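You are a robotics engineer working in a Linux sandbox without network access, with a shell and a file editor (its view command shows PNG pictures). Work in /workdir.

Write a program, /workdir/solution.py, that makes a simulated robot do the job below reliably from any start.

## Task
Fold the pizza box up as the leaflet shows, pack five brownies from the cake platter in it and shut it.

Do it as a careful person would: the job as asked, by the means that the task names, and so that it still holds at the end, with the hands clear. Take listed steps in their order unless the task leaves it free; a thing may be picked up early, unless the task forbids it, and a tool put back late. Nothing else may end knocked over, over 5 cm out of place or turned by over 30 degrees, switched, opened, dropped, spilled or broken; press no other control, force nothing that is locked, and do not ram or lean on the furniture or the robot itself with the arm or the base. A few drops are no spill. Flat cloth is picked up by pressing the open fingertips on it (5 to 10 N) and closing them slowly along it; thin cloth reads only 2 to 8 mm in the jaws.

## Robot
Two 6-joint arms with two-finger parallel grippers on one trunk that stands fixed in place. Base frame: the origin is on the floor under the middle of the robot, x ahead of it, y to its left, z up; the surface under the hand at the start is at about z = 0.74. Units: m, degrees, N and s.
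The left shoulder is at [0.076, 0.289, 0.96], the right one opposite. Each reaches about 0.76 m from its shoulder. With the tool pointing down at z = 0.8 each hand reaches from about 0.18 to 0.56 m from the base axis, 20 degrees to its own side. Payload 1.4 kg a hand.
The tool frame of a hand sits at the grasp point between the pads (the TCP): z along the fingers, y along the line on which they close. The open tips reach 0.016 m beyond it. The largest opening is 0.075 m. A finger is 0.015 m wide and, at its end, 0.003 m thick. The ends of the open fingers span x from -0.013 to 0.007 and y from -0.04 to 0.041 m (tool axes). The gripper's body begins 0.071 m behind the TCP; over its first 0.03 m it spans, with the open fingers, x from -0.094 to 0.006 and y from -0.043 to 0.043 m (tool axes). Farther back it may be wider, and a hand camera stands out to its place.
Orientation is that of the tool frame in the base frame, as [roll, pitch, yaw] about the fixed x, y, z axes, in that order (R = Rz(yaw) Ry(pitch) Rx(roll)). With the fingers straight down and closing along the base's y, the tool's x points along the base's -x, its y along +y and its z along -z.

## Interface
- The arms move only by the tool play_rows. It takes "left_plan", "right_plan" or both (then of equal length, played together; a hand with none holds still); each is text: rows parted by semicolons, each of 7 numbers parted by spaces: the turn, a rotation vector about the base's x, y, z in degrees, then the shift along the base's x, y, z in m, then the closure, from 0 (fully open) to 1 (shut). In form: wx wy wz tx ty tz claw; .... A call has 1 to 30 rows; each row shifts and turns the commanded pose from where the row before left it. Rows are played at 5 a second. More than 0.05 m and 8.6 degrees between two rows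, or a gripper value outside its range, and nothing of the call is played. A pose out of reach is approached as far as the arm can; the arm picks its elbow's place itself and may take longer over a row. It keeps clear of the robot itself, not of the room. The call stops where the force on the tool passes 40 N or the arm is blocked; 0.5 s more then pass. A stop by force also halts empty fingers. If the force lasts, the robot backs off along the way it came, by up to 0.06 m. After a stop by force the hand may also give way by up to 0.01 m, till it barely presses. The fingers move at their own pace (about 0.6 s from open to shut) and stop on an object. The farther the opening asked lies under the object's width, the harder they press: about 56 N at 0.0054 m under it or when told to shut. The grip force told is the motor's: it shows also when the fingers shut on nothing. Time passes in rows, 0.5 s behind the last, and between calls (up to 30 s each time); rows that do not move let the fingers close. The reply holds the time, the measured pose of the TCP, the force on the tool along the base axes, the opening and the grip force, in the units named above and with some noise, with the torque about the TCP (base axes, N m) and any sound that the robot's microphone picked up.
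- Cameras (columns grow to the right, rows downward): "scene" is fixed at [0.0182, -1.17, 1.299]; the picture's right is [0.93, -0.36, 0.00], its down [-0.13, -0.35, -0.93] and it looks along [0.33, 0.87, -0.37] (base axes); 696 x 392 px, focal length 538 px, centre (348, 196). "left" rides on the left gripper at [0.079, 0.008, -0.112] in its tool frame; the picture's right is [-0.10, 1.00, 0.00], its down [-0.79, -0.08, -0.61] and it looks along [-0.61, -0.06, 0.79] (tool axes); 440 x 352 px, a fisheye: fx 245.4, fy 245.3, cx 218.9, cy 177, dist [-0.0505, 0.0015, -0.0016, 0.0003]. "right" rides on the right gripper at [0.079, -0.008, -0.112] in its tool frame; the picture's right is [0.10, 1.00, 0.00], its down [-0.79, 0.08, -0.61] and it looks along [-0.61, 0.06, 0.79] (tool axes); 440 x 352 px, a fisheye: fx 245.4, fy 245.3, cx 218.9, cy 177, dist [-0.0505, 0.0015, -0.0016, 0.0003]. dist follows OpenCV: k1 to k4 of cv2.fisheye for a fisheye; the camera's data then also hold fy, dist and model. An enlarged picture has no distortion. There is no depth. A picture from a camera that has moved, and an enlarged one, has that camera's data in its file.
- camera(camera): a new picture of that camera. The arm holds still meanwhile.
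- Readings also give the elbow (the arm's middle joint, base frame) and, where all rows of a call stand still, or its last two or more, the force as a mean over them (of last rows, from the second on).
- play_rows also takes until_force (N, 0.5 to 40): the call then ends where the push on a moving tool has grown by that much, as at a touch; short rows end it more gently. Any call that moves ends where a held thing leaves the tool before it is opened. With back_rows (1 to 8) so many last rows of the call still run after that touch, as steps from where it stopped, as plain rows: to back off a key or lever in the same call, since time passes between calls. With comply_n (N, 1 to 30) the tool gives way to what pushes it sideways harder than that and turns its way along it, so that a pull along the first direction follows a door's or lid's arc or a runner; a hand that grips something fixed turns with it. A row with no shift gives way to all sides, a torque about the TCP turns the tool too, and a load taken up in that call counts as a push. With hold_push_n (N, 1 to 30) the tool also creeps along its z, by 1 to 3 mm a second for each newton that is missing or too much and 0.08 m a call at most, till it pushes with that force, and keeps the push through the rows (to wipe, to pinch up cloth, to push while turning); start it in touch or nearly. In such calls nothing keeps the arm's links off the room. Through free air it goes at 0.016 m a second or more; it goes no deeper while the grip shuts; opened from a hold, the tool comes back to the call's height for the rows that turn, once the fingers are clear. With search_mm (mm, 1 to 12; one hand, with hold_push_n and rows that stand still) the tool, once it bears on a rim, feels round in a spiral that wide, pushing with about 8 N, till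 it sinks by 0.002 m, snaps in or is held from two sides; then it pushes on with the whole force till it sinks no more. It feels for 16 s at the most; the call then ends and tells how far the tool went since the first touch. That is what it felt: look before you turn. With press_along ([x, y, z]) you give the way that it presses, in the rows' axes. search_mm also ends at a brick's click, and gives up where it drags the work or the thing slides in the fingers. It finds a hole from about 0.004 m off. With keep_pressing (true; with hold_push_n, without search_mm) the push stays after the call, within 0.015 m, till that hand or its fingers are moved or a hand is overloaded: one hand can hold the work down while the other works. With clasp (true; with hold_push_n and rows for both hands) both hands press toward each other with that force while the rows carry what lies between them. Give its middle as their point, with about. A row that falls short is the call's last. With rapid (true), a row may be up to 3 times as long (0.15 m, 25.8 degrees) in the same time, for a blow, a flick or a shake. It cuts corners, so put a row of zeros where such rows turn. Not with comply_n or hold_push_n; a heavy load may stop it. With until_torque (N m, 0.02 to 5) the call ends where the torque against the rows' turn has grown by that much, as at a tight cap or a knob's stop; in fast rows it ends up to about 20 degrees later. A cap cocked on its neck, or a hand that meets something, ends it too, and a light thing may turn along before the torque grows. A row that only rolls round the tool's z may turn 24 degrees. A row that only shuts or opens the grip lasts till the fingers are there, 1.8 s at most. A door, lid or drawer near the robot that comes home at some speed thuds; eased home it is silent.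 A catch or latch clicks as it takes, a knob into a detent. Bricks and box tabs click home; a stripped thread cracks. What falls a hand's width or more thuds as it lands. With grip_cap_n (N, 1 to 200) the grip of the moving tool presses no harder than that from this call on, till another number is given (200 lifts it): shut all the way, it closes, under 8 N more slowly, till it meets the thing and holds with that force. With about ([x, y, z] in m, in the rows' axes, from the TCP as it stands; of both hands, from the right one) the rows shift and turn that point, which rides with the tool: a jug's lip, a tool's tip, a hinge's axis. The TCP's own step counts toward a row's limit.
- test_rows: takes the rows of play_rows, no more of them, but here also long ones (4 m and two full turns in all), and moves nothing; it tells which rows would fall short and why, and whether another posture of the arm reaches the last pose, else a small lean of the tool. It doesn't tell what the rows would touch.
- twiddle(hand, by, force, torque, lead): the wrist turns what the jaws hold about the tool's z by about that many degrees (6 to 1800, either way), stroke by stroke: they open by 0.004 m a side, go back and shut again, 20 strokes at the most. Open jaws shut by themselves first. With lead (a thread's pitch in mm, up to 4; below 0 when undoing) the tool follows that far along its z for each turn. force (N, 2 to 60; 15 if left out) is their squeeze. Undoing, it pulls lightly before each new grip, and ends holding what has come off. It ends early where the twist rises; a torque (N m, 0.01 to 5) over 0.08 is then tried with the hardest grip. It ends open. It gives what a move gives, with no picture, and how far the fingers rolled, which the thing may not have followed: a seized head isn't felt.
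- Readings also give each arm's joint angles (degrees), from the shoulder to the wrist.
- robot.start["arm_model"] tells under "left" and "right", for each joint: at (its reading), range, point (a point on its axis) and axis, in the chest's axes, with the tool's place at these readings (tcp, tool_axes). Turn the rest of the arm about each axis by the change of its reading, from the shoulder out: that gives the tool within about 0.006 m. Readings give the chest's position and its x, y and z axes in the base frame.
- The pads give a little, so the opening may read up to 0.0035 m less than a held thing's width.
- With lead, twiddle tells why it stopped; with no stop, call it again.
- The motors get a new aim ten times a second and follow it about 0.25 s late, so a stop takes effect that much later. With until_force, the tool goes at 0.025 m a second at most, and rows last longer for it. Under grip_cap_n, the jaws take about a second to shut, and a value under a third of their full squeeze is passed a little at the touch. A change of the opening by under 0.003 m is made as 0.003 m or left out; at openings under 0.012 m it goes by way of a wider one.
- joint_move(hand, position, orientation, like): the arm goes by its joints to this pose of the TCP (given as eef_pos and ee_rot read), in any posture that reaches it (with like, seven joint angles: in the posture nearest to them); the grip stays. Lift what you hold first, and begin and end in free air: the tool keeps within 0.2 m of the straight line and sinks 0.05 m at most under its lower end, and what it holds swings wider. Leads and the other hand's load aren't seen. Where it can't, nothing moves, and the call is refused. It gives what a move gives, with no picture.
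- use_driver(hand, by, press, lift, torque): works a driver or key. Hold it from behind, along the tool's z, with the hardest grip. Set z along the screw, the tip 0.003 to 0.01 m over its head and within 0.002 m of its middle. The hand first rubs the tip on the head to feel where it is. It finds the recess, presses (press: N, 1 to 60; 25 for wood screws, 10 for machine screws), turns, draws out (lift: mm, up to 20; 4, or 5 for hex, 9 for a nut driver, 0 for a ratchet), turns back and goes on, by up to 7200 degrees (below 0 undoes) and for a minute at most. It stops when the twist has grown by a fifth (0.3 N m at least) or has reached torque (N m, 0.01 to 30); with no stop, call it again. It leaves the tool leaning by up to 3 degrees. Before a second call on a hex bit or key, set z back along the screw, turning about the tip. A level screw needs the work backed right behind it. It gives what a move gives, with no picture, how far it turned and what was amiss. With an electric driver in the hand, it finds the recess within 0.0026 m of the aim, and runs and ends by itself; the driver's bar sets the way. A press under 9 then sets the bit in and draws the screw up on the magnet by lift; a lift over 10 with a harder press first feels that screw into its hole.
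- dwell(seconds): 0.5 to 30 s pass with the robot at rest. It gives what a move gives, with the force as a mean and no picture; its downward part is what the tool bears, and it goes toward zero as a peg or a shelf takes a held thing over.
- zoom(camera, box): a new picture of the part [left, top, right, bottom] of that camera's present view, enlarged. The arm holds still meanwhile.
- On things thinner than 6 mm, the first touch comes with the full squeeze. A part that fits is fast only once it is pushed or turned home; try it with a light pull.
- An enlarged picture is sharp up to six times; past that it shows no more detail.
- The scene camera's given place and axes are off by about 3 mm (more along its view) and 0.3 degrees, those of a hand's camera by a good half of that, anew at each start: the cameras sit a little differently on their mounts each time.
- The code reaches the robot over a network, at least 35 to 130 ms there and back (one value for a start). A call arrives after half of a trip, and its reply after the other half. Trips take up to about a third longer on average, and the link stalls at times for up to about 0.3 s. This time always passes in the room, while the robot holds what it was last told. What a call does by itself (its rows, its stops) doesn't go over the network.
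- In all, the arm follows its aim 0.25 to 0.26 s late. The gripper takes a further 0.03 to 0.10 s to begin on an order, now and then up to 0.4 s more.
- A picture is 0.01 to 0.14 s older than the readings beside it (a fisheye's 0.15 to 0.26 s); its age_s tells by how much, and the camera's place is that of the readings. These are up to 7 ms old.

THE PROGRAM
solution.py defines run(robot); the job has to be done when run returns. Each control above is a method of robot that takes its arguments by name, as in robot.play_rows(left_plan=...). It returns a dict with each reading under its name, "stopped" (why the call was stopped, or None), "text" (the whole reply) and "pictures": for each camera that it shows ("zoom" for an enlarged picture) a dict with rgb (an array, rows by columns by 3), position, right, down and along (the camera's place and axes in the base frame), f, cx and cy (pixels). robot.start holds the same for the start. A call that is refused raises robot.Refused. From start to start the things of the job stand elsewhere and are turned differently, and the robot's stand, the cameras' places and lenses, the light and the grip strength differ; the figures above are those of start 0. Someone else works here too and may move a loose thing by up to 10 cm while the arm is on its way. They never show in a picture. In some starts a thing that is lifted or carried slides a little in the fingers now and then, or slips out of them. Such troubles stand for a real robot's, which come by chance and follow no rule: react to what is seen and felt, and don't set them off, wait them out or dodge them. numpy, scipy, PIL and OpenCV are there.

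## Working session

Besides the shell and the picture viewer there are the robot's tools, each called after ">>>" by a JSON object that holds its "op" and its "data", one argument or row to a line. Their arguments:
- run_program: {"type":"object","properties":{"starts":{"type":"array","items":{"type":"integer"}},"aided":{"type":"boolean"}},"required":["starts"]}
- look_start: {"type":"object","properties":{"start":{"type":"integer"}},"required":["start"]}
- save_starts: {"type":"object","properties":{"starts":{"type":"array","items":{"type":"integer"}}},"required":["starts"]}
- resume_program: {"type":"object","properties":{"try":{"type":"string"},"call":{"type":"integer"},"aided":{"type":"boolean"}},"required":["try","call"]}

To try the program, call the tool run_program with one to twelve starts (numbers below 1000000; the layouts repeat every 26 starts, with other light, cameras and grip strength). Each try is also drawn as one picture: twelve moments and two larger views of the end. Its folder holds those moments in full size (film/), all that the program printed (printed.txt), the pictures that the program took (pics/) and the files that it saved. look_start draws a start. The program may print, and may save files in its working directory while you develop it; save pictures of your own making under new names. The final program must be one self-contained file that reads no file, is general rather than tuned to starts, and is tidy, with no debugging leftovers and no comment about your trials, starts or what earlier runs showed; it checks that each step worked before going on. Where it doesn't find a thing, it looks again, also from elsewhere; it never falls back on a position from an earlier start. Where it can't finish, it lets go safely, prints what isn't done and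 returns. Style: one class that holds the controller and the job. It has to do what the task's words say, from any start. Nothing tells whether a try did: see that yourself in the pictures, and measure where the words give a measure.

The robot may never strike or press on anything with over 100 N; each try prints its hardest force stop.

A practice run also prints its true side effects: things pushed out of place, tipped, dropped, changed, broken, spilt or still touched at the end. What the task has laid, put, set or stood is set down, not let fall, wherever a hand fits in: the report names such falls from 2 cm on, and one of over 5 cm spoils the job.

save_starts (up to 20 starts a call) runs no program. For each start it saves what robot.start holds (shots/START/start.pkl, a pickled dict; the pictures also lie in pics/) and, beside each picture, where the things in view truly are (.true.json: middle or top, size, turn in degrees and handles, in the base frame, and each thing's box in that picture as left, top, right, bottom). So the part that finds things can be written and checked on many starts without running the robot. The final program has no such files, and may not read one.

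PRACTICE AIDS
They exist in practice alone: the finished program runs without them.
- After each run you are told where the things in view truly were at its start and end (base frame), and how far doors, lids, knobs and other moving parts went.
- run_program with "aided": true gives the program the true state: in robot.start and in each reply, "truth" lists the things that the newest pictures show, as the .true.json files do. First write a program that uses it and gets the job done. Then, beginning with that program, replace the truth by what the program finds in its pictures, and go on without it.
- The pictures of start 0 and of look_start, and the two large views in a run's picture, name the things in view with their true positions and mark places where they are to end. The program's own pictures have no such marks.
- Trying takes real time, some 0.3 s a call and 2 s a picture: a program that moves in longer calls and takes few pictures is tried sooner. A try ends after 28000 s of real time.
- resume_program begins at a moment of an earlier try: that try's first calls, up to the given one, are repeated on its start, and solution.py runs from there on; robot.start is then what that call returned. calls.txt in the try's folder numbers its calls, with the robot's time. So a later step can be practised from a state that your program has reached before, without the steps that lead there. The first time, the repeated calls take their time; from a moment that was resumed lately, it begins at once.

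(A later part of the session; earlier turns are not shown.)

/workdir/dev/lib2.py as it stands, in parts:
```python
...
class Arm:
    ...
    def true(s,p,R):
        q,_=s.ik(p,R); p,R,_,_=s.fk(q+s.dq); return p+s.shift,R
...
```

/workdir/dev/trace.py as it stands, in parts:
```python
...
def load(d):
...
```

```bash
cd /workdir; cat src/f_wall.py src/g_lid.py
```

```text
    # ------------------------------------------------------------ the front wall

    def wall_way(self, finger, y, z, lean, width, push=0, lift=0, squeeze=0, x=-16):
        """The tip of the outer (1) or inner (-1) finger is at y, z across the front wall. Lengths are in mm."""
        return self.way(vec(x, y, z) / 1000, turn(X, -lean) @ attitude(), (width - squeeze) / 1000,
                        TIP + finger * width / 2000 * Y, vec(0, -push, lift))

    def lift_inner_wall(self):
        """Pinch the inner wall till its edge stays off the table, so that a finger can get under it."""
        choice = self.arrange([Choice(0, 'left', partial(self.pinch_phases, 'inner wall', -0.022, attitude()))])
        for count in range(4):
            held = self.pinch('left', choice.phases())
            self.expect('wall top', 10, 4)
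            self.look('left')
            if held and count:
                return

    def hook_phases(self):
        """Waypoints to get under the inner wall, to draw it over till the wall's top is creased, and to let go."""
        at = partial(self.wall_way, -1, x=-8)
        return [[at(222, 60, 40, 0), at(220, 10, 40, 0)],
                [at(218, 3, 40, 0), at(218, 3, 40, 0, 0, -2), at(217, 3, 40, 0, 0, -2), at(214, 3, 40, 0, 1, -1), at(201, 5, 40, 0, 2.5),
                 at(197, 30, 20, 0, 2.5), at(186, 54, -5, 0, 2, -0.5), at(161, 75, -20, 0, 1.6, -1), at(132, 82, -24, 0, 1.3, -1)],
                [at(112, 78, -24, 0, 1.2, -1.3), at(101, 74, -15, 0, 1.2, -1.8), at(94, 68, 5, 30, 1.1, -2.2), at(93, 66, 10, 34, 1.1, -2.2)],
                [at(104, 82, 10, 30), at(135, 105, 10, 30), at(160, 125, 10, 30)]]

    def roll_phases(self):
        """Waypoints to raise the front wall, to bring the inner wall down over the ears, to squeeze it home and to let go."""
        outer, inner = partial(self.wall_way, 1), partial(self.wall_way, -1)
        return [[outer(215, 85, 48, 75), outer(190, 30, 48, 75), outer(168, 12, 48, 75)],
                [outer(141, 14, 48, 75, 0.5, 0.5), outer(134, 27, 48, 75, 1.5, 1.8), outer(121, 37, 52, 75, 3, 1.5),
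                 outer(110, 43, 58, 75, 3.5, 0.5)],
                [outer(110, 43, 58, 53, 3.3), inner(74, 80, 48, 54, 2.5, -1), inner(65, 60, 27, 56, 0, -5)],
                [inner(63, 50, 20, 52, -0.5, -10), inner(63, 48, 20, 52, -0.5, -16), inner(63, 46, 20, 52, -0.5, -22)],
                [inner(66, 38, 12, 42, -1.5, -5), inner(78, 24, 3, 28, 0, -3), inner(88, 20, 0, 16, 0, -2)],
                [inner(93, 19, 0, 10, 0, -2, 10)],
                [inner(85, 18, 0, 27), inner(85, 100, 0, 27)]]

    def lock_phases(self, across=-0.016):
        """Waypoints to come over the top of the rolled wall, to press it down, and to come away."""
        def at(z, press=0):
            return self.way(vec(across, 0.096, z), attitude(-90), 0, force=-press * Z)

        return [[at(0.1), at(0.07)], [at(0.06), at(0.055, 3), at(0.054, 10), at(0.054, 18), at(0.054, 27)], [at(0.056, 5), at(0.07), at(0.12)]]

    def face_wall(self, phases):
        """Have the right hand hold the box's floor down, and the left one stand ready at the front wall."""
        spots = list(product((0, -0.03), (-0.05, -0.07, -0.085)))
        return self.arrange([Choice(0, 'left', phases)], spots, 18, 'front wall').phases()

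    def hook(self):
        above, rise, over, away = self.face_wall(lambda: self.hook_phases() + self.roll_phases())[:4]
        if self.settle({'left': above}, 0.002) and self.move({'left': rise}, step=0.012):
            self.move({'left': over}, step=0.012, still=2)
        self.settle({'left': away}, 0.03, step=0.02)
        self.disturb(0.003, 1)
        for hinge, guess in (('front wall', (22, 14)), ('wall top', (45, 18)), ('inner wall', (2, 3))):
            self.expect(hinge, *guess)
        self.look('left')

    def roll(self):
        """Roll the wall over the ears. Tells whether its two layers have come together."""
        above, rise, over, press, down, home, away = self.face_wall(self.roll_phases)
        if self.settle({'left': above}, 0.003) and self.move({'left': rise + over}, step=0.008, still=1):
            for way in press + press[-1:] * 3:
                if self.in_box('left', TIP - self.width('left') / 2 * Y)[0][2] > 0.042:
                    self.move({'left': [way]}, step=0.008, still=6)
            for way in down:
                self.move({'left': [way]}, step=0.008, still=3)
            for _ in range(3):
                self.move({'left': home}, still=12, grip_cap_n=200)
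                if self.holds_wall():
                    break
        rolled = self.holds_wall()
        self.settle({'left': away}, 0.03)
        self.disturb(0.003, 1)
        for hinge, angle in (('front wall', 90), ('wall top', 72), ('inner wall', 107)):
            self.expect(hinge, *((angle, 3) if rolled else (48, 14)))
        return rolled

    def holds_wall(self):
        return 0.0065 < self.width('left') < 0.0102

    def lock(self):
        """Press the wall's top down till both tabs have clicked into their slots."""
        self.let_go()
        for across in (-0.016, 0.05, -0.05):
            above, down, away = self.arrange([Choice(0, 'left', partial(self.lock_phases, across))]).phases()
            if self.settle({'left': above[1:]}, 0.002):
                self.move({'left': down[:3]}, step=0.008, still=6)
                self.move({'left': down[3:]}, step=0.012, still=10)
            self.settle({'left': away}, 0.03)
            for hinge in ('wall top', 'inner wall'):
                self.expect(hinge, 90, 3)
            if self.clicks >= 2:
                return True
        return False

    def fold_front_wall(self):
        for side in SIDES:
            self.straighten(side)
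        self.clicks = 0
        for attempt in range(6):
            if attempt and self.angle('wall top') < 30:
                self.lift_inner_wall()
            if self.angle('wall top') < 30:
                self.hook()
            if self.angle('wall top') >= 30 and self.roll():
                for hinge in SIDES + EARS[2:]:
                    self.expect(hinge, 89, 2)
                if self.lock():
                    return
        raise GiveUp('the front wall does not lock')

    # ------------------------------------------------------------ the back wall and the lid

    # For a panel as the blank lies flat: a point of its crease, the jaws astride of it, the corner of the jaws
    # that is nearest to the crease, and how far from the crease that corner grips.
    ASTRIDE = {
        'far back ear': (vec(0.146, -0.098, 0), turn(Y, 90) @ attitude(90), vec(-0.027, 0, -0.012), 0),
        'near back ear': (vec(-0.146, -0.098, 0), turn(Y, -90) @ attitude(90), vec(-0.027, 0, -0.012), 0),
        'far wing': (vec(0.092, -0.308, 0), turn(Z, 24) @ attitude(roll=90), vec(0.007, 0, 0.016), 0.025),
        'near wing': (vec(-0.092, -0.308, 0), turn(Z, -24) @ turn(Y, 180) @ attitude(roll=90), vec(0.007, 0, 0.016), 0.025),
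        'flap': (vec(0, -0.3457, 0), turn(Z, -25) @ attitude(roll=90), vec(0.002, 0, 0.016), 0.014),
    }

    def posed(self, name, angles):
        """Rotation and shift that take a panel from the flat blank into the box frame, with some hinges at these angles."""
        folds = self.state[FOLDS].copy()
        folds[[HINGES.index(hinge) for hinge in angles]] = np.radians(list(angles.values()))
        return (part[NAMES.index(name)] for part in fold_blank(folds))

    def jaw_way(self, hinge, raised, twist, width, off=0.0, up=0.0, bent=None, pull=0):
        """The jaws are astride of a panel of the lid, which is twisted so far; off and up take them away from it."""
        crease, tool, lead, reach = self.ASTRIDE[hinge]
        rotation, shift = self.posed('lid', {'back wall': raised, 'lid': self.angle('lid') if bent is None else bent})
        swing = turn(np.cross(PANELS[hinge].outward, Z), twist)
        return self.way(rotation @ (crease + reach * swing @ PANELS[hinge].outward + up * Z) + shift, rotation @ swing @ tool,
                        width, lead + off * Z, -pull * rotation[:, 1], lead)

    def vee_way(self, hinge, raised, slant, width, gap=0.0, off=0.0, depth=0.03):
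        """One finger is behind a panel's parent, gap away from it, and the other beyond the standing panel."""
        (crease, tool, lead, _), panel = self.ASTRIDE[hinge], PANELS[hinge]
        rotation, shift = self.posed(panel.parent, {'back wall': raised})
        return self.way(rotation @ (crease - depth * panel.outward - (CARD / 2 + gap) * Z) + shift,
                        rotation @ turn(np.cross(panel.outward, Z), -slant) @ tool, width,
                        lead + vec(0, -np.sign(tool[2, 1]) * max(width, 0.006) / 2, off))

    def wall_grip(self, height=17, width=0.0, press=0):
        """The left hand's jaws are astride of the front wall, their tips so many mm up; it may hold the box down."""
        return self.way(vec(-16, 98, height) / 1000, attitude(), width, force=-press * Z, at=TIP - 0.06 * Y * (press > 5))

    def twist_phases(self, hinge, raised, bend):
        """Waypoints to grip a panel of the raised lid, to twist it over and back to where it rests, and to let go."""
        rest, settled = self.angle('back wall'), 0.6 * bend - 6
        first = 28 * (hinge == 'near wing')
        return [[self.jaw_way(hinge, rest, first, OPEN, 0.085, 0.04), self.jaw_way(hinge, rest, first, OPEN, 0.08)],
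                [self.jaw_way(hinge, rest, first, 0.065)], [self.jaw_way(hinge, rest, first, 0)],
                [self.jaw_way(hinge, rest + (raised - rest) * min(2 * share, 1), first + share * (bend - first), 0)
                 for share in np.linspace(0, 1, 11)],
                [self.jaw_way(hinge, raised + share * (rest - raised), bend + share * (settled - bend), 0) for share in (0.25, 0.5, 0.75, 1)],
                [self.jaw_way(hinge, rest, settled, 0.025, off) for off in (0, 0.04, 0.08)]]

    def squeeze_phases(self, hinge, raised):
        """Waypoints to come astride of a standing panel and its parent, to squeeze them flat and to let go."""
        rest, vee = self.angle('back wall'), partial(self.vee_way, hinge)
        slant, gap, depth = (55, 0.006, 0.03) if 'ear' in hinge else (0, 0.018, 0.056)
        return [[vee(rest, slant, OPEN, gap, off) for off in (0.078, 0.062)], [vee(rest, slant, OPEN, gap)],
                [vee((rest + raised) / 2, (slant + 48) / 2, OPEN), vee(raised, 48, OPEN)],
                [vee(raised, *step, depth=depth) for step in ((46, 0.062), (38, 0.052), (22, 0.038))]
                + [vee(raised, *step, depth=(depth + 0.03) / 2) for step in ((8, 0.022), (0, 0.008))],
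                [vee(raised, 0, 0, depth=(depth + 0.03) / 2)],
                [vee(raised, 0, 0.03), vee(raised, 0, OPEN), vee((rest + raised) / 2, 0, OPEN), vee(rest, 0, OPEN, gap),
                 vee(rest, 0, OPEN, gap, 0.07)]]

    def take_box(self, height=17, opening=0.045):
        """Grip the front wall with the left hand."""
        for _ in range(3):
            self.glide('left', self.wall_grip(100, opening))
            self.look('left')
            if self.settle({'left': [self.wall_grip(65, opening)]}, 0.003):
                self.move({'left': [self.wall_grip(height, opening)]}, step=0.02)
                self.move({'left': [self.wall_grip(height)]}, still=2, grip_cap_n=200)
                self.holding = self.holds_wall()
                if self.holding:
                    return
                self.leave_box(height, opening)
        raise GiveUp('the front wall cannot be gripped')

    def leave_box(self, height=17, opening=0.04):
        self.bracing.clear()
        self.holding = False
        self.settle({'left': [self.wall_grip(height), self.wall_grip(height, opening), self.wall_grip(75, opening)]}, 0.03, step=0.02)
        self.disturb(0.002, 0.5)

    def hold_still(self, press, height=17):
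        """Have the left hand, which grips the front wall, bear down on the table."""
        self.move({'left': [self.wall_grip(height), self.wall_grip(height, press=press)]}, step=0.012)
        self.bracing['left'] = Brace(NONE, np.eye(3), press)

    def present(self, x, y, yaw, tilt):
        """Take the box that the left hand grips to a place, and stand it there, tipped on its front edge."""
        self.bracing.pop('left', None)
        self.state[TILT] = np.radians(max(tilt, 7))
        ways = [lifted(self.wall_grip(), 0.008)]
        self.state[BOX] = x, y, np.radians(yaw)
        self.settle({'left': ways + [lifted(self.wall_grip(), 0.008)]}, 0.004, step=0.025)
        self.reset(TILT, np.radians(tilt), np.radians(2 * (tilt > 0)))
        self.hold_still(3 if tilt else 14)
        self.disturb(0.006, 2)
        if not self.holds_wall():
            self.reset(TILT, 0, 0)
            self.leave_box()
            self.disturb(0.02, 6)
            self.take_box()
            self.present(x, y, yaw, tilt)

    def stand_back(self, x, y, height, tool=None):
        """Take the right hand in a straight line to a place that is clear of the lid."""
        self.settle({'right': [Way(vec(x, y, TABLE + height), self.aim['right'].tool if tool is None else tool, OPEN, np.zeros(6))]},
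                    0.03, step=0.05)

    def peer(self, way):
        self.settle({'right': self.over_the_box('right', way) if self.angle('back wall') < 10 else [way]}, 0.01, step=0.05)
        self.observe('right', self.snap('right'))

    def twist(self, hinge, raised, bend):
        """Grip a panel of the lid and bend it over."""
        for _ in range(3):
            self.peer(self.twist_phases(hinge, raised, bend)[0][0])
            near, around, grip, twist, back, away = self.twist_phases(hinge, raised, bend)
            self.settle({'right': near[1:] + around}, 0.004)
            self.move({'right': grip}, still=2)
            if self.layers() != 1:
                self.move({'right': around + near[1:]}, step=0.02)
                self.expect('back wall', self.angle('back wall'), 7)
                continue
            self.move({'right': twist}, step=0.02, still=2)
            held = self.layers() == 1
            self.move({'right': back + away}, step=0.02)
            self.expect(hinge, *((0.6 * bend - 12, 6) if held else (35, 20)))
            self.expect('back wall', self.angle('back wall'), 5)
            if held:
                return
        raise GiveUp('the %s cannot be gripped' % hinge)

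    def squeeze(self, hinge, raised):
        """Squeeze a standing panel flat against its parent, so that it springs back to a right angle."""
        for _ in range(3):
            self.peer(self.squeeze_phases(hinge, raised)[0][0])
            near, around, slant, close, flat, away = self.squeeze_phases(hinge, raised)
            self.settle({'right': near[1:] + around}, 0.004)
            self.move({'right': slant + close}, step=0.014)
            self.move({'right': flat}, still=3)
            held = self.layers() == 2
            self.settle({'right': away}, 0.03, step=0.025)
            self.expect(hinge, *((94, 4.5) if held else (65, 15)))
            if held:
                return
            self.disturb(0.006, 2)
        raise GiveUp('the %s does not stay folded in' % hinge)

    def layers(self):
        """How many layers of card the right hand's shut jaws hold."""
        return np.searchsorted([0.001, 0.0034, 0.009], self.width('right'))

    def lid_way(self, across, pitch, raised, bent, along, lean, off=0.0, push=0.0):
        """The shut fingers touch the lid's outer face, so far along it from its hinge."""
        rotation, shift = self.posed('lid', {'back wall': raised, 'lid': bent})
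        spot, yaw = vec(across, -0.1525 - along, -CARD / 2 - 0.002 - off), np.interp(lean, (40, 70), (0, -20))
        return self.way(rotation @ spot + shift, turn(X, self.state[TILT] * 180 / np.pi) @ turn(Y, -pitch) @ attitude(yaw, roll=lean), 0,
                        force=push * (rotation[:, 2] + 0.5 * rotation[:, 1] * (bent < 60)))

    RISE = ((45, 0, 0.165, 72), (62, 3, 0.16, 70), (80, 8, 0.15, 68), (92, 17, 0.14, 64))     # as lid_way takes them

    def raise_back_wall(self, x):
        """Tip the box, put a finger under its lid, let the box down again and push the lid upright."""
        at = partial(self.lid_way, -0.02, 0)
        for _ in range(3):
            self.glide('right', Way(vec(0.36, -0.33, TABLE + 0.26), attitude(-35, roll=72), 0, np.zeros(6)), 0.03)
            self.present(x, 0.16, 0, 32)
            raised = max(self.angle('back wall') - 4, -4)
            self.settle({'right': [at(raised, -2, along, 72, 0.035) for along in (0.275, 0.2)]}, 0.006, step=0.04)
            plans = {hand: [] for hand in HANDS}
            for tilt in np.linspace(32, 0, 6):
                self.reset(TILT, np.radians(tilt), 0)
                plans['left'].append(self.wall_grip(press=3))
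                plans['right'].append(at(max(38 - 1.2 * tilt, raised), 0, 0.185, 72))
            self.move(plans, step=0.015)
            self.hold_still(14)
            self.move({'right': [at(*step, push=1) for step in self.RISE]}, step=0.02, still=2)
            self.settle({'right': [at(*step) for step in self.RISE[::-1]] + [at(24, 0, along, 72, 0.02) for along in (0.18, 0.27)]},
                        0.03, step=0.03)
            self.stand_back(0.33, -0.25, 0.32, attitude(-25, roll=50))
            self.disturb(0.006, 2)
            self.expect('lid', -1, 2)
            self.expect('back wall', 24, 10)
            self.observe('right', self.snap('right'))
            if self.angle('back wall') > 14:
                return
        raise GiveUp('the back wall does not stay up')

    def fold_lid(self):
        """With the box in the left hand, crease the back wall, the wings and the flap."""
        x = np.clip(0.355, self.table_edge + 0.04, self.platter_edge - 0.14)
        self.take_box()
        self.present(x, 0.08, 0, 0)
        for ear in EARS[:2]:
            self.squeeze(ear, 0)
        self.raise_back_wall(x)
        self.present(x, 0.3, -22, 14)
        self.twist('far wing', 28, 168)
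        self.stand_back(x - 0.065, -0.08, 0.31)
        self.present(x, 0.25, -10, 13)
        self.twist('near wing', 30, 168)
        self.stand_back(0.33, -0.24, 0.32, attitude(-25, roll=60))
        self.present(x, 0.14, 8, 6)
        self.twist('flap', 20, 123)
        self.squeeze('flap', 60)
        self.stand_back(0.36, -0.33, 0.26, attitude(-25, roll=70))
        self.present(max(0.29, self.platter_edge - 0.274), 0.12, 0, 0)
        self.leave_box()
        self.expect('back wall', 24, 7)
```

```bash
cd /workdir; cat dev/fake.py dev/wrap.py; nproc; free -g; python3 -c "import mujoco; print(mujoco.__version__)"; which gcc g++ cc clang; python3 -c "import numba" 
```

```text
# offline dry run: kinematics only, pictures are skipped.  fake.py START [RUN CALL]
import sys,os,pickle,glob,json,time,numpy as np
D='/tmp/dry/'+sys.argv[1]; os.makedirs(D,exist_ok=True); os.chdir(D); sys.path.insert(0,'/tmp')
import job as J
from scipy.spatial.transform import Rotation as R
class Fake:
    Refused=RuntimeError
    def __init__(s,n,run=None,call=None):
        s.start=pickle.load(open('/workdir/shots/%d/start.pkl'%(n%26),'rb')); s.t=0; J.START=n
        s.start['truth']=json.load(open(glob.glob('/workdir/shots/%d/**/*scene*.true.json'%(n%26),recursive=True)[0]))['things']
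        if run:
            S=pickle.load(open('/workdir/runs/%s_start%d/snaps.pkl'%(run,n),'rb'))
            s.t,d=min(((t,pickle.loads(v)) for t,v in S.items()),key=lambda p:abs(p[1]['n']-int(call)))
            s.start.update(d['reading']); s.start['time_s']=s.t; s.start['truth']=[]
        s.r=dict(s.start)
    def play_rows(s,left_plan=None,right_plan=None,rapid=False,**k):
        r=dict(s.r); r['text']=''; r['stopped']=None
        for h,p in(('left',left_plan),('right',right_plan)):
            if not p: continue
            rows=np.array([[float(v) for v in x.split()] for x in p.split(';')]); assert len(rows)<=30
            P=np.array(r[h+'_eef_pos']); M=R.from_euler('xyz',r[h+'_ee_rot'],degrees=True)
            for x in rows:
                assert np.linalg.norm(x[:3])<=8.6*(3 if rapid else 1) and np.linalg.norm(x[3:6])<=0.05*(3 if rapid else 1)
                P=P+x[3:6]; M=R.from_rotvec(np.radians(x[:3]))*M
            r[h+'_eef_pos']=P; r[h+'_ee_rot']=M.as_euler('xyz',degrees=True); r[h+'_grip_width']=0.075*(1-rows[-1,6]); n=len(rows)
        s.t+=n*0.2+0.6; r['time_s']=s.t; r.pop('truth',None); s.r=r; return r
    def camera(s,camera): return {'pictures':{camera:s.start['pictures'][camera]}}
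    def zoom(s,camera,box): return {'pictures':{'zoom':s.start['pictures'][camera]}}
    def dwell(s,seconds): return s.r
def obs(s,hand,picture):
    s.match=(1,0,False); s.sighted.add(hand)
    for h in J.HINGES:
        if s.doubt(h)>8: s.expect(h,{'wall top':45,'front wall':22,'flap':95,'back wall':24,'lid':88}.get(h, (78 if s.angle(h)>30 else 20) if 'side' in h else 85 if s.angle(h)>30 else -15),2)
    return True
P=J.PizzaBoxJob
P.observe=obs; P.learn_fingertips=lambda *a:None
J.FRICTION_LAG[:]=0
_pi=P.pinch; P.pinch=lambda s,*a:(_pi(s,*a),True)[1]
P.holds_wall=lambda s:True
P.layers=lambda s:2 if any(f.name=='squeeze' for f in J.traceback.extract_stack()) else 1
_lo=P.lock
def lo(s): s.clicks=2; return _lo(s)
P.lock=lo
T=json.load(open(glob.glob('/workdir/shots/%d/**/*scene*.true.json'%(int(sys.argv[1])%26),recursive=True)[0]))['things']
LOOSE=[[*t['centre'][:2],(t['yaw']+45)%90-45,0.9] for t in T if t['name']=='brownie']; PACK=[]
def fb(s,hand,picture,height,near,reach):
    A=np.array(LOOSE+PACK).reshape(-1,4); return A[np.all(np.abs(A[:,:2]-near)<=reach,1)]
P.find_brownies=fb; P.holds=lambda s,h:True
_pk=P.pick
def pk(s,spot,yaw): s.last=spot; return _pk(s,spot,yaw)
P.pick=pk
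_p=P.place
def pl(s,hand,a,b,slot):
    LOOSE.pop(int(np.argmin([abs(l[1]-s.last[1]) for l in LOOSE]))); _p(s,hand,a,b,slot); o,ax=s.box_frame(); PACK.append([*(o+ax@[slot[0],slot[2],0])[:2],0,0.9])
P.place=pl
if __name__=='__main__':
    t=time.process_time(); J.run(Fake(int(sys.argv[1]),*sys.argv[2:])); print('cpu',time.process_time()-t)


# ---------------------------------------------------------------- DEV
import os, sys, pickle, glob, traceback
np.set_printoptions(precision=1, suppress=True, linewidth=220)
START = int(re.findall(r'start(\d+)', os.getcwd())[-1]) if 'start' in os.getcwd() else -1
START_DRY = '/dry' in os.getcwd()
def short(n): return {'front wall':'FW','wall top':'WT','inner wall':'IW','back wall':'BW','lid':'L','flap':'FL'}.get(n) or n[0]+''.join(w[0] for w in n.split()[1:]).upper()
def own(n): return n[10:].replace('left', 'far').replace('right', 'near').replace('lid wing', 'wing').replace('lid flap', 'flap')
def pad(j):
    n = TILT + 1 - len(j.state); j.state = np.pad(j.state, (0, n)); j.spread = np.pad(j.spread, (0, n))
class Spy:
    def __init__(s, robot):
        s.r, s.start, s.n, s.Refused = robot, robot.start, 0, robot.Refused
        s.ang, s.seen, s.box, s.br, s.t, s.tilt = {}, {}, None, [], 0, 0; s.trace = [(0, 'start', {}, {a: b for a, b in robot.start.items() if a not in ('pictures', 'truth')})]; s.take(robot.start)
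    def take(s, r):
        s.t = r.get('time_s', s.t); T = r.get('truth') or []
        s.seen = {own(t['name']): t['now'] for t in T if 'now' in t}; s.ang.update(s.seen)
        for t in T:
            if t['name'] == 'pizza box': s.box = vec(*t['centre'][:2], (t['yaw'] + 360) % 360 - 180); s.tilt = t['tilt']
        b = [t for t in T if t['name'] == 'brownie']
        if b: s.br = b
    def __getattr__(s, name):
        def f(**k):
            r = getattr(s.r, name)(**k); s.n += 1; s.take(r); s.last = r; s.trace.append((s.n, name, k, {a: b for a, b in r.items() if a not in ('pictures', 'truth')})); return r
        return f
class Dev(PizzaBoxJob):
    SAVE = None
    def __init__(s, robot, resume=None):
        s.out = open('log.txt', 'w', buffering=1); s.snaps = {}; s.pics = []; s.told = {}
        super().__init__(Spy(robot))
        if resume:
            S = pickle.load(open(glob.glob('/workdir/runs/%s_start%d' % (resume, START))[0] + '/snaps.pkl', 'rb'))
            t = min(S, key=lambda t: abs(t - robot.start['time_s'])); d = pickle.loads(S[t]); s.robot.n = d.pop('n'); s.robot.ang = {**d.pop('ang'), **s.robot.ang}
            d['aim'] = {h: Way(*w) for h, w in d['aim'].items()}; d['bracing'] = {h: Brace(*w) for h, w in d.get('bracing', {}).items()}; s.__dict__.update(d); pad(s); s.snaps[t] = S[t]; s.say('resumed at call', s.robot.n, 't', t, robot.start['time_s'])
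    def say(s, *a): print(*a, file=s.out)
    def keep(s):
        d = {k: v for k, v in s.__dict__.items() if k not in ('robot', 'out', 'snaps', 'pics', 'told', 'hold', 'out_dir')}
        d['aim'] = {h: tuple(w) for h, w in s.aim.items()}; d['bracing'] = {h: tuple(w) for h, w in s.bracing.items()}
        d['reading'] = {k: v for k, v in s.reading.items() if k != 'pictures'}
        s.snaps[s.robot.t] = pickle.dumps({**d, 'n': s.robot.n, 'ang': dict(s.robot.ang)})
    def where(s):
        fr = [f for f in traceback.extract_stack() if f.name not in ('move', 'where', 'observe', 'head', 'settle', 'glide', 'look', 'push', '<module>', 'run', 'main')]
        return '%s:%d' % (fr[-1].name[:9], fr[-1].lineno)
    def head(s):
        R = s.robot; ch = {n: v for n, v in R.seen.items() if abs(v - s.told.get(n, 0)) >= 1}; s.told.update(ch)
        b = '' if R.box is None else ' B%.0f,%.0f,%.1f%s' % (R.box[0] * 1e3, R.box[1] * 1e3, R.box[2], ' tilt%s' % R.tilt if R.tilt else '')
        if b == s.told.get('b'): b = ''
        else: s.told['b'] = b
        return '#%d t%.0f %s%s %s' % (R.n, R.t, s.where(), b, ' '.join('%s=%.0f' % (short(n), v) for n, v in ch.items()))
    def move(s, plans, *a, **k):
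        ok = super().move(plans, *a, **k); o = ''
        if START_DRY:
            for h, w in plans.items():
                m = s.margin(h, stack(w))
                if m.min() < 2: o += ' MARG%s%.0f@%d/%d' % (h[0], m.min(), m.argmin(), len(m))
            g = s.between(s.occupied('left', s.aim['left'], True), s.occupied('right', s.aim['right'], True))
            if g < 5: o += ' GAP%.0f' % g
        for h in plans:
            p, T = s.in_box(h, TIP + (s.FINGER(h) if hasattr(s, 'FINGER') else 0)); F = np.array(s.reading[h + '_contact_force']) @ s.box_frame()[1]
            o += ' |%s %.0f,%.0f,%.0f w%.1f g%.0f F%.0f,%.0f,%.0f' % (h[0], *p * 1e3, s.width(h) * 1e3, s.reading[h + '_gripper_force'], *F)
        x = [l for l in s.reading['text'].split('\n') if 'out of reach' in l or 'ound' in l[:8] or 'hear' in l or 'lick' in l]
        s.say(s.head() + o, (s.reading['stopped'] or '')[-110:], *[l[-150:] for l in x]); s.keep()
        return ok
    def rebase(s, *a, **k):
        super().rebase(*a, **k)
        if len(s.aim) == 2: s.keep()
    def observe(s, hand, picture):
        s.pics.append(dict(n=s.robot.n, hand=hand, pic=picture, state=s.state.copy(), spread=s.spread.copy(), reading={k: v for k, v in s.reading.items() if k not in ('pictures', 'truth')}, aim=dict(s.aim), sighted=set(s.sighted), ang=dict(s.robot.ang), box=s.robot.box))
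        ok = super().observe(hand, picture); R = s.robot; e = s.state[BOX]
        A = ' '.join('%s~%.0f(%.0f)±%.0f' % (short(n), s.angle(n), R.ang.get(n, 0), s.doubt(n)) for n in HINGES if max(abs(s.angle(n)), abs(R.ang.get(n, 0))) > 1.5)
        s.say(s.head(), 'SEE', hand[0], 'ok' if ok else 'FAIL', '%.2f %d %s' % (s.match[0], s.match[1], 'anew' * s.match[2]), 'est %.0f,%.0f,%.1f' % (e[0] * 1e3, e[1] * 1e3, np.degrees(e[2])), A); s.keep()
        return ok
    def plan(s, choices, places, *a):
        import time; t = time.process_time(); sc, m, i, c, b = r = super().plan(choices, places, *a); A = getattr(c.phases, 'args', ())[:4]
        eul = lambda T: Rotation.from_matrix(T @ np.diag([-1., 1, -1])).as_euler('zxy', degrees=True).round()
        s.say('PLAN s%.0f m%.0f place%s %s' % (sc, m, (places[i] * [1e3, 1e3, 57.3]).round() if i else '-', c.hand[0]), *[eul(x) if np.ndim(x) == 2 else x for x in A], *((b.spot[:2] * 1e3, eul(b.tool)) if b else ()), 'cpu%.1f' % (time.process_time() - t)); return r
    def slide_box(s, place):
        s.say('SLIDE to %.0f,%.0f,%.0f' % (place[0] * 1e3, place[1] * 1e3, np.degrees(place[2]))); return super().slide_box(place)
    def settle(s, plans, tolerance=0.002, **k):
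        ok = super().settle(plans, tolerance, **k)
        if not ok: s.say('MISS', *['%s %.0f' % (h[0], 1e3 * np.linalg.norm(s.aim[h].tcp - w[-1].tcp)) for h, w in plans.items()])
        return ok
    def go(s, last=99):
        s.stage = getattr(s, 'stage', 0)
        for name, step in s.steps()[s.stage:last]:
            step(); s.stage += 1; s.mark('stage%d' % s.stage)
            if s.stage == 1: s.say('EDGES table %.3f platter %.3f loose' % (s.table_edge, s.platter_edge), np.array(s.loose) * [1e3, 1e3, 1, 10])
            pickle.dump(s.snaps, open('snaps.pkl', 'wb'))
    def mark(s, tag):
        R = s.robot; m = 'MARK %s #%d t%.0f ' % (tag, R.n, R.t) + ' '.join('%s=%.0f' % (short(n), v) for n, v in R.ang.items() if abs(v) > 1.5); s.say(m); print(m if tag in ('stop', 'end') else ' '.join(m.split()[1:4]), end='; '); s.keep()
def main(robot, steps, resume=None, cls=None, retire=False):
    j = (cls or Dev)(robot, resume)
    try: steps(j)
    except GiveUp as e: print('GIVEUP', e); j.say('GIVEUP', e)
    except Exception: print(traceback.format_exc()[-700:]); j.say(traceback.format_exc())
    if retire:
        try: j.mark('stop'); j.retire()
        except Exception: print(traceback.format_exc()[-700:]); j.say(traceback.format_exc())
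    j.mark('end'); pickle.dump(j.robot.trace, open('trace.pkl', 'wb')); pickle.dump(j.snaps, open('snaps.pkl', 'wb')); pickle.dump([{**p, 'aim': {h: tuple(w) for h, w in p['aim'].items()}} for p in j.pics], open('pics.pkl', 'wb'))
2
               total        used        free      shared  buff/cache   available
Mem:               3           0           3           0           0           3
Swap:              0           0           0
3.10.0which: no gcc in (/usr/local/sbin:/usr/local/bin:/usr/sbin:/usr/bin:/sbin:/bin)
which: no g++ in (/usr/local/sbin:/usr/local/bin:/usr/sbin:/usr/bin:/sbin:/bin)
which: no cc in (/usr/local/sbin:/usr/local/bin:/usr/sbin:/usr/bin:/sbin:/bin)
which: no clang in (/usr/local/sbin:/usr/local/bin:/usr/sbin:/usr/bin:/sbin:/bin)
Traceback (most recent call last):
  File "<string>", line 1, in <module>
    import numba
ModuleNotFoundError: No module named 'numba'
```

```bash
cd /workdir; cat src/h_pack.py src/i_shut.py; cat dev/trace.py dev/ev.py
```

```text
    # ------------------------------------------------------------ packing the brownies

    # Two columns of slots: X, the Y where a brownie comes down, and the Y that it is then moved up to.
    SLOTS = [(x, *ys) for ys in ((-0.04, -0.058), (0.018, -0.005), (0.056, 0.048)) for x in (0.04, -0.04)]
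    SNUG = 0.04                                            # the opening that holds a brownie with about 4 N

    def easiest(self, choices, clear=True, least=-np.inf):
        """The choice whose waypoints are best within reach and clear of the box, or None if none scores the least."""
        rim, best = self.obstacles()[0], (least, None)
        for choice in sorted(choices, key=lambda choice: choice.cost):
            if 12 - choice.cost > best[0]:
                ways = stack(choice.phases())
                margin = min(self.margin(choice.hand, ways).min(), self.leeway(ways, rim).min() if clear else np.inf)
                best = max(best, (min(margin, 12, 3 * margin) - choice.cost, choice), key=lambda entry: entry[0])
        return best[1]

    @staticmethod
    def astride(spot, heading, pitch, short, width, up=0.0):
        """The jaws are astride of a brownie that stands on spot, their tips so far short of its middle."""
        tool = attitude(heading, pitch)
        tip = spot + (up + 0.001 + 0.007 * sin(pitch)) * Z - short * turn(Z, heading)[:, 0]
        return Way(tip - tool @ TIP, tool, width, np.zeros(6))

    def pick_ways(self, heading, pitch, short, spot):
        """Waypoints to look at a brownie from higher up and from close by, to stand astride of it and to lift it."""
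        at = partial(self.astride, spot, heading, pitch, short)
        return [at(0.07, 0.11), at(0.07, 0.04), at(0.07), at(self.SNUG, 0.075)]

    def place_ways(self, heading, pitch, short, slot):
        """Waypoints to bring a brownie over a slot, down, up to its neighbour, to let go and to come away."""
        origin, axes = self.box_frame()
        down, home = (origin + axes @ vec(slot[0], y, CARD) for y in slot[1:])
        return [self.astride(spot, heading + np.degrees(self.state[BOX][2]), pitch, short, width, up) for spot, width, up in (
            (down, 0.047, 0.075), (down, 0.047, 0.003), (home, 0.047, 0.002), (home, 0.047, -0.001), (home, 0.062, 0), (home, 0.062, 0.08))]

    def spot_brownie(self, hand, near, reach):
        """Look for the brownie that is nearest to a spot: its spot and yaw, and how its spot shifts with its height."""
        picture = self.snap(hand)
        found = self.find_brownies(hand, picture, near[2] - TABLE, near[:2], vec(reach, reach))
        found = found[(found[:, 3] > 0.6) & ~self.is_packed(found)]
        if not len(found):
            return None
        x, y, yaw, _ = found[np.linalg.norm(found[:, :2] - near[:2], axis=1).argmin()]
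        ray = self.eye(hand, picture, self.state)[0] - vec(x, y, near[2] + BROWNIE[2])
        return vec(x, y, near[2]), yaw, ray / ray[2]

    def pick(self, spot, yaw):
        """Lift the brownie that is near a spot. Tells which hand holds it and how, or None."""
        for _ in range(3):
            turns = (0,) if spot[0] > self.platter_edge else (0, 90, -90)
            choice = self.easiest([
                Choice(0.12 * pitch + 0.4 * abs(skew) + 500 * short + 0.01 * abs(quarter), hand,
                       partial(self.pick_ways, yaw + quarter + skew, pitch, short, spot))
                for hand, quarter, skew, pitch, short in product(HANDS, turns, (0, 7, -7, 14, -14), range(8, 57, 6), (0, 0.009))], least=-30)
            if not choice:
                return None
            hand, grip = choice.hand, choice.phases.args[:3]
            self.park(OTHER[hand])
            self.glide(hand, choice.phases()[0], 0.01)
            first = self.spot_brownie(hand, spot, 0.12)
            if not first:
                return None
            planned, (spot, yaw, slope) = vec(*spot[:2], yaw / 400), first
            if np.abs(planned - [*spot[:2], yaw / 400]).max() > 0.03:
                continue
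            self.settle({hand: self.pick_ways(*grip, spot)[1:2]}, 0.004)
            second = self.spot_brownie(hand, spot, 0.04)
            if not second or np.linalg.norm(second[0] - spot) > 0.015:
                continue
            parallax = second[2] - slope
            spot = second[0] + second[2] * np.clip(parallax @ (spot - second[0]) / (parallax @ parallax + 0.1), -0.008, 0.008)
            _, close, around, up = self.pick_ways(*grip, spot)
            self.settle({hand: [close]}, 0.003)
            self.move({hand: [around]}, step=0.015, still=1)
            self.move({hand: [around._replace(width=self.SNUG)]}, step=0.1, still=4, grip_cap_n=5)
            if self.holds(hand):
                self.move({hand: [up]}, step=0.02)
                if self.holds(hand):
                    return hand, *grip[1:]
                self.move({hand: [around._replace(width=self.SNUG, tcp=around.tcp + 0.024 * Z)]}, step=0.02)
            self.move({hand: [self.aim[hand]._replace(width=around.width), up._replace(width=around.width)]})
        return None

    def holds(self, hand):
        return self.reading[hand + '_gripper_force'] > 1.2 and self.width(hand) > 0.03

    def carry(self, hand, way):
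        """Take what the hand holds to a waypoint, as low as the box lets it."""
        start, rim = self.aim[hand], self.obstacles()[0]
        tools = spin(np.linspace(0, 1, 12)[:, None] * rotvec_of(way.tool @ start.tool.T)) @ start.tool
        for height in np.arange(0, 0.13, 0.02):
            if self.leeway(Way(np.linspace(start.tcp, way.tcp, 12) + height * Z, tools, 0.06, None), rim).min() > 18:
                break
        self.settle({hand: [lifted(start, height), lifted(way, height), way][:3 if height else 2]}, 0.003)

    def place(self, hand, picked, short, slot):
        """Set the brownie that a hand holds, picked at some pitch, down in a slot."""
        choice = self.easiest([Choice(0.2 * abs(pitch - picked) + 0.1 * pitch, hand, partial(self.place_ways, heading, pitch, short, slot))
                               for heading, pitch in product((90, -90), range(0, 46, 5))])
        self.carry(hand, choice.phases()[0]._replace(width=self.SNUG))
        self.observe(hand, self.snap(hand))
        *ways, released, away = choice.phases()
        above, down, *home = (way._replace(width=self.SNUG) for way in ways)
        if self.holds(hand):
            self.settle({hand: [above]}, 0.003)
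            self.move({hand: [down]}, step=0.02, still=1)
            self.move({hand: home}, step=0.01, still=1)
            self.move({hand: [released]}, step=0.1, still=2)
        self.move({hand: [away]})
        self.disturb(0.002, 0.5)

    def on_floor(self, brownies):
        """Where brownies (rows that begin with x, y) are in the box frame."""
        origin, axes = self.box_frame()
        return (brownies[:, :2] - origin[:2]) @ axes[:2, :2]

    def is_packed(self, brownies):
        """Which brownies lie in one of the box's columns, clear of where the lid's wings and flap go."""
        across, along = self.on_floor(brownies).T
        return (np.abs(np.abs(across) - 0.042) < 0.02) & (np.abs(along + 0.008) < 0.069)

    def look_in(self, hand):
        """The brownies that are seen in the box."""
        choice = self.easiest([Choice(0.1 * pitch + 2 * np.linalg.norm(rotvec_of(attitude(heading) @ self.aim[hand].tool.T)), hand,
                                      lambda tool=attitude(heading, pitch): [self.way(NONE, tool, OPEN, 0.21 * Z)])
                               for heading, pitch in product((90, 45, 0, -45, -90), (0, 10, 20, 30))])
        self.glide(hand, choice.phases()[0])
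        found = self.find_brownies(hand, self.look(hand), CARD, self.state[BOX][:2], vec(0.11, 0.11))
        return found[np.abs(self.on_floor(found)).max(1) < 0.085]

    def note_brownies(self, hand, picture):
        """Add the brownies that a picture shows outside the box's columns to those that are known."""
        for brownie in self.find_brownies(hand, picture, PLATTER, vec(0.48, 0), vec(0.3, 0.42)):
            if brownie[3] > 0.6 and not self.is_packed(brownie[None])[0]:
                self.loose = [known for known in self.loose if np.linalg.norm(known[:2] - brownie[:2]) > 0.042] + [brownie]

    def seek_brownies(self):
        """Look over the platter and the table with both hands."""
        self.loose = []
        for hand in HANDS:
            self.park(OTHER[hand])
            for x, pitch in ((min(self.platter_edge - 0.17, 0.48), 35), (0.33, 0)):
                self.overhead(hand, x, 0.1, 0.24, -10, pitch)
                self.note_brownies(hand, self.snap(hand))

    def pack(self):
        """Bring brownies into the box till five are seen in it."""
        inside, self.loose = np.zeros((0, 4)), []
        for _ in range(12):
            taken = self.on_floor(inside)
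            free = [slot for slot in self.SLOTS if np.all(np.any(np.abs(taken - slot[:2]) > (0.062, 0.046), 1))]
            astray = inside[~self.is_packed(inside)]
            if not self.loose and not len(astray):
                self.seek_brownies()
            self.loose.sort(key=lambda brownie: -brownie[1])
            if not free or not (self.loose or len(astray)):
                break
            x, y, yaw, _ = astray[0] if len(astray) else self.loose.pop()
            held = self.pick(vec(x, y, TABLE + (PLATTER if x > self.platter_edge else 0.002)), yaw)
            if held:
                self.place(*held, free[0])
            inside = self.look_in(held[0] if held else 'left' if y > 0 else 'right')
            if len(inside) >= 5 and self.is_packed(inside).all():
                return
        if len(inside) < 5:
            raise GiveUp('only %d brownies are in the box' % len(inside))

    # ------------------------------------------------------------ shutting the lid

    def shut_phases(self, across, pitch, raised=88):
        """Waypoints to get under the lid, to stand it up, to ease off, to lead the wings and then the flap in,
        to press the lid down near its front edge and to come away."""
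        rest, at = self.angle('back wall'), partial(self.lid_way, across, pitch)
        return [[at(rest, 0, 0.27, 72, 0.03), at(rest, 0, 0.165, 72, 0.022)],
                [at(*step, push=1) for step in ((rest + 8, 0, 0.165, 72), *self.RISE)],
                [at(90, 9, 0.14, 64, push=0.5)],
                [at(*step, push=2) for step in ((92, 28, 0.13, 58), (92, 42, 0.12, 50), (92, 55, 0.11, 40))],
                [at(*step, push=3) for step in ((raised + 2, 66, 0.105, 32), (raised, 76, 0.1, 27))]
                + [at(raised, 90, 0.1, 22, push=push) for push in (4, 8)],
                [at(90, 90, 0.1, 20, push=2), at(90, 90, 0.1, 18, 0.012), at(90, 90, 0.165, 12, 0.014)]
                + [at(90, 90, 0.165, 12, push=push) for push in (0, 5, 12)],
                [at(90, 90, 0.165, 12, off) for off in (0.004, 0.03, 0.12)]]

    def backstop(self, *steps):
        """Move the shut fingers of the left hand in front of the front wall, by steps of y and z in mm."""
        self.settle({'left': [self.wall_way(0, y, z, 35, 0) for y, z in steps]}, 0.004, step=0.02)

    def lower_lid(self):
        """Push the lid over with the right hand, while the left one keeps the box from tipping and sliding."""
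        choice = self.easiest([Choice(60 * abs(across) + 0.1 * pitch, 'right', partial(self.lid_path, across, pitch))
                               for across, pitch in product((0, 0.025, 0.05, -0.03, -0.06), (0, 12, 24))], False)
        self.park('right')
        self.take_box(28, 0.03)
        self.hold_still(12, 28)
        under, rise, ease, wings, _, press, away = self.shut_phases(*choice.phases.args)
        self.glide('right', lifted(under[0], 0.12))
        self.settle({'right': under}, 0.005)
        self.move({'right': rise + ease}, step=0.016, still=1)
        self.leave_box(28, 0.03)
        self.backstop((125, 70), (112, 27))
        self.move({'left': [self.wall_way(0, 106, 27, 35, 0)]}, step=0.01)
        for raised in (88, 82, 76):
            self.move({'right': wings}, step=0.012, still=1)
            flap = self.shut_phases(*choice.phases.args, raised)[4]
            self.move({'right': flap}, step=0.01, still=4)
            if self.in_box('right', TIP)[0][2] < 0.066:
                break
            self.move({'right': flap[1::-1]}, step=0.014)
            wings = wings[-1:]
        self.backstop((135, 50), (230, 150))
        self.move({'right': press}, step=0.014, still=3)
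        self.settle({'right': away}, 0.03, step=0.012)
        self.disturb(0.008, 3)

    def lid_path(self, across, pitch):
        return [way for phase in self.shut_phases(across, pitch) for way in (phase[0], phase[-1])]

    def shut(self):
        self.lower_lid()
        self.park('right')
        for hinge in ('back wall', 'far wing', 'near wing', 'flap'):
            self.expect(hinge, 90, 3)
        self.inspect({'lid': (80, 14)})
        if self.angle('back wall') + self.angle('lid') < 171:
            raise GiveUp('the lid does not stay shut')

    # ------------------------------------------------------------ the whole job

    def retire(self):
        """Let go of the box and take both hands out of the way."""
        self.move({'right': [self.aim['right']._replace(width=OPEN, wrench=np.zeros(6))]} if self.holding else
                  {hand: [self.aim[hand]] for hand in HANDS}, still=1, grip_cap_n=200)
        if self.holding:
            self.settle({'right': [lifted(self.aim['right'], 0.05)]}, 0.03)
            self.park('right')
            self.reset(TILT, 0, 0)
            self.leave_box()
        self.let_go()
        for hand in HANDS:
            self.park(hand)

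    def steps(self):
        return [('find the blank and the brownies', self.survey), ('fold the sides up', self.fold_sides),
                ('lift the edge of the inner wall', self.lift_inner_wall), ('fold the ears in', self.fold_ears),
                ('roll the front wall over the ears', self.fold_front_wall),
                ('crease the back wall, the wings and the flap', self.fold_lid), ('pack five brownies', self.pack),
                ('shut the lid', self.shut)]

    def run(self):
        steps = self.steps()
        try:
            while steps:
                steps[0][1]()
                del steps[0]
        except (GiveUp, self.robot.Refused) as trouble:
            print('Stopped: %s. Not done: %s.' % (trouble, '; '.join(name for name, _ in steps)))
        self.retire()
import sys,pickle,glob; sys.path.insert(0,'/tmp')
from job import *
def load(d):
    T=pickle.load(open('/workdir/runs/%s/trace.pkl'%d,'rb')); r0=T[0][3]
    root={h:vec(0.06,y,0)+r0['chest position'] for h,y in zip(HANDS,(.3,-.3))}
    pose=lambda r,h:(np.array(r[h+'_eef_pos']),Rotation.from_euler('xyz',r[h+'_ee_rot'],degrees=True).as_matrix())
    out={}
    for h in HANDS:
        c=pose(r0,h); L=[]
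        for n,name,k,r in T:
            for row in (k.get(h+'_plan') or '').split(';'):
                if row: v=np.array(row.split(),float); c=(c[0]+v[3:6],spin(np.radians(v[:3]))@c[1])
            q=inverse(root[h],*pose(r,h))[0]; qc=inverse(root[h],*c)[0]; J,w=forward(root[h],q)[2:4]
            tau=-J.T@np.r_[r[h+'_contact_force'],r[h+'_ft_torque']]
            L.append(dict(n=n,name=name,q=q,qc=qc,tau=tau,w=w,t=r['time_s'],k=k,r=r))
        out[h]=L
    return out
# ev.py RUN START FROM TO: only the events
import sys,re
run,start,a,b=sys.argv[1],sys.argv[2],int(sys.argv[3]),int(sys.argv[4]); n=0; out=[]; last=None; plan=None
for l in open('/workdir/runs/%s_start%s/log.txt'%(run,start)):
    m=re.match(r'#(\d+) t\d+ (\w+):\d+(.*)',l)
    if m: n=int(m.group(1))
    if not a<=n<=b: continue
    if l.startswith('PLAN'): plan=re.sub(r'\s+',' ',re.sub(r' cpu.*|place-|\.(?=[ \]])','',l)).strip().replace('[ ','[').replace('-0]','0]'); continue
    if plan: out.append('\n'+plan[5:]+' :'); plan=None
    if not m:
        if l.startswith(('MISS','GIVE')): out.append(l.strip().replace(' ',''))
        elif l.startswith('MARK'): out.append('\n'+l.strip())
        continue
    ev=re.split(r'\||SEE',m.group(3))[0].strip(); x=''
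    if 'FAIL' in l: x+=' FAIL'
    if 'passed its limit' in l or 'measured one' in l: x+=' STOP'
    o=re.search(r'(left|right) hand out of reach.*(would meet the|joint) ([a-z0-9]+)',l)
    if o: x+=' OOR'+o.group(1)[0]+o.group(3)[:3]
    elif 'out of reach' in l: x+=' OOR'
    if 'lick' in l: x+=' click'
    if ev or x:
        ev=re.sub(r'\.0\b','',ev)
        out.append('%s%d %s%s;'%(m.group(2)[:5] if m.group(2)!=last else '',n,ev,x)); last=m.group(2)
print(' '.join(out))
```

```bash
cd /workdir; ls runs/054_start4 runs/054_start4/film runs/054_start4/pics | head -60; sed -n 1,12p runs/054_start4/calls.txt | cut -c1-250; python3 - <<'E'
import json,glob
T=json.load(open(glob.glob('/workdir/shots/1/**/*scene*.true.json',recursive=True)[0]))['things']
for t in T[:26]: print(json.dumps(t)[:330])
E
MUJOCO_GL=osmesa python3 -c "
import mujoco
m=mujoco.MjModel.from_xml_string('<mujoco/>'); r=mujoco.Renderer(m); print('osmesa ok')" 2>&1 | tail -1;MUJOCO_GL=egl python3 -c "
import mujoco
m=mujoco.MjModel.from_xml_string('<mujoco/>'); r=mujoco.Renderer(m); print('egl ok')" 2>&1 | tail -1
```

```text
runs/054_start4:
calls.txt
film
film.png
log.txt
pics
pics.pkl
printed.txt
snaps.pkl
solution.py

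runs/054_start4/film:
00_0s.png
01_32s.png
02_69s.png
03_95s.png
04_128s.png
05_182s.png
06_234s.png
07_328s.png
08_410s.png
09_511s.png
10_704s.png
11_764s.png

runs/054_start4/pics:
000_left.json
000_left.png
000_right.json
000_right.png
000_scene.json
000_scene.png
003_left.json
003_left.png
006_left.json
006_left.png
008_left.json
008_left.png
012_right.json
012_right.png
015_right.json
015_right.png
017_right.json
017_right.png
028_left.json
028_left.png
029_right.json
029_right.png
033_left.json
033_left.png
039_left.json
039_left.png
042_left.json
042_left.png
049_left.json
049_left.png
055_left.json
055_left.png
065_left.json
065_left.png
1 1.2 s play_rows
2 2.3 s play_rows
3 2.4 s camera
4 5.7 s play_rows
5 5.7 s camera
6 9.5 s play_rows
7 9.5 s camera
8 12.5 s play_rows
9 14.9 s play_rows
10 14.9 s camera
11 18.2 s play_rows
12 18.3 s camera
{"name": "pizza box", "centre": [0.325, -0.022, 0.741], "size": [0.193, 0.203, 0.003], "yaw": 175.0, "tilt": 0, "foot_top_z": [0.74, 0.743], "box": [262, 156, 365, 237]}
{"name": "brownie", "centre": [0.565, 0.005, 0.757], "size": [0.048, 0.048, 0.02], "yaw": -91.0, "tilt": 0, "foot_top_z": [0.747, 0.767], "box": [384, 139, 409, 161]}
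{"name": "pizza box inside", "top": [0.325, -0.024, 0.743], "size": [0.166, 0.166], "yaw": 175.0}
{"name": "brownie", "centre": [0.564, 0.083, 0.757], "size": [0.048, 0.048, 0.02], "yaw": -92.0, "tilt": 0, "foot_top_z": [0.747, 0.767], "box": [373, 120, 395, 140]}
{"name": "brownie", "centre": [0.566, -0.072, 0.757], "size": [0.048, 0.048, 0.02], "yaw": -88.0, "tilt": 0, "foot_top_z": [0.747, 0.767], "box": [399, 159, 426, 183]}
{"name": "brownie", "centre": [0.566, 0.16, 0.757], "size": [0.048, 0.048, 0.02], "yaw": -87.0, "tilt": 0, "foot_top_z": [0.747, 0.767], "box": [372, 101, 382, 119]}
{"name": "brownie", "centre": [0.565, -0.15, 0.757], "size": [0.048, 0.048, 0.02], "yaw": -87.0, "tilt": 0, "foot_top_z": [0.747, 0.767], "box": [414, 182, 443, 207]}
{"name": "pizza box inner wall", "centre": [0.341, 0.162, 0.741], "handles": [[0.342, 0.179, 0.741]], "moves": "turns", "axis": [1.0, -0.09, 0.0], "pivot": [0.339, 0.137, 0.741], "now": 0.0, "shut_open": [90.0, 0.0], "box": [255, 130, 303, 154]}
{"name": "pizza box wall top", "centre": [0.338, 0.133, 0.741], "moves": "turns", "axis": [1.0, -0.09, 0.0], "pivot": [0.338, 0.13, 0.741], "now": -0.0, "shut_open": [90.0, 0.0], "box": [258, 143, 303, 156]}
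{"name": "pizza box front wall", "centre": [0.336, 0.105, 0.741], "moves": "turns", "axis": [1.0, -0.09, 0.0], "pivot": [0.334, 0.079, 0.741], "now": -0.0, "shut_open": [90.0, 0.0], "box": [257, 145, 320, 171]}
{"name": "pizza box left front ear", "centre": [0.457, 0.094, 0.741], "handles": [[0.449, 0.118, 0.741]], "moves": "turns", "axis": [1.0, -0.09, 0.0], "pivot": [0.456, 0.065, 0.741], "now": -0.0, "shut_open": [90.0, 0.0]}
{"name": "pizza box right front ear", "centre": [0.214, 0.115, 0.741], "handles": [[0.221, 0.138, 0.741]], "moves": "turns", "axis": [1.0, -0.09, 0.0], "pivot": [0.211, 0.086, 0.741], "now": -0.0, "shut_open": [90.0, 0.0], "box": [239, 155, 261, 176]}
{"name": "pizza box back wall", "centre": [0.314, -0.149, 0.741], "moves": "turns", "axis": [-1.0, 0.09, 0.0], "pivot": [0.316, -0.123, 0.741], "now": -0.0, "shut_open": [90.0, 0.0], "box": [282, 214, 373, 257]}
{"name": "pizza box lid", "centre": [0.304, -0.27, 0.741], "moves": "turns", "axis": [-1.0, 0.09, 0.0], "pivot": [0.312, -0.174, 0.741], "now": 0.0, "shut_open": [90.0, 0.0], "box": [289, 232, 406, 342]}
{"name": "pizza box right back ear", "centre": [0.193, -0.138, 0.741], "handles": [[0.195, -0.16, 0.741]], "moves": "turns", "axis": [-1.0, 0.09, 0.0], "pivot": [0.194, -0.109, 0.741], "now": 0.0, "shut_open": [90.0, 0.0], "box": [259, 236, 286, 263]}
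{"name": "pizza box left back ear", "centre": [0.436, -0.159, 0.741], "handles": [[0.424, -0.18, 0.741]], "moves": "turns", "axis": [-1.0, 0.09, 0.0], "pivot": [0.439, -0.13, 0.741], "now": 0.0, "shut_open": [90.0, 0.0], "box": [366, 207, 390, 233]}
AttributeError: 'NoneType' object has no attribute 'glGetError'
AttributeError: 'NoneType' object has no attribute 'eglQueryString'
```

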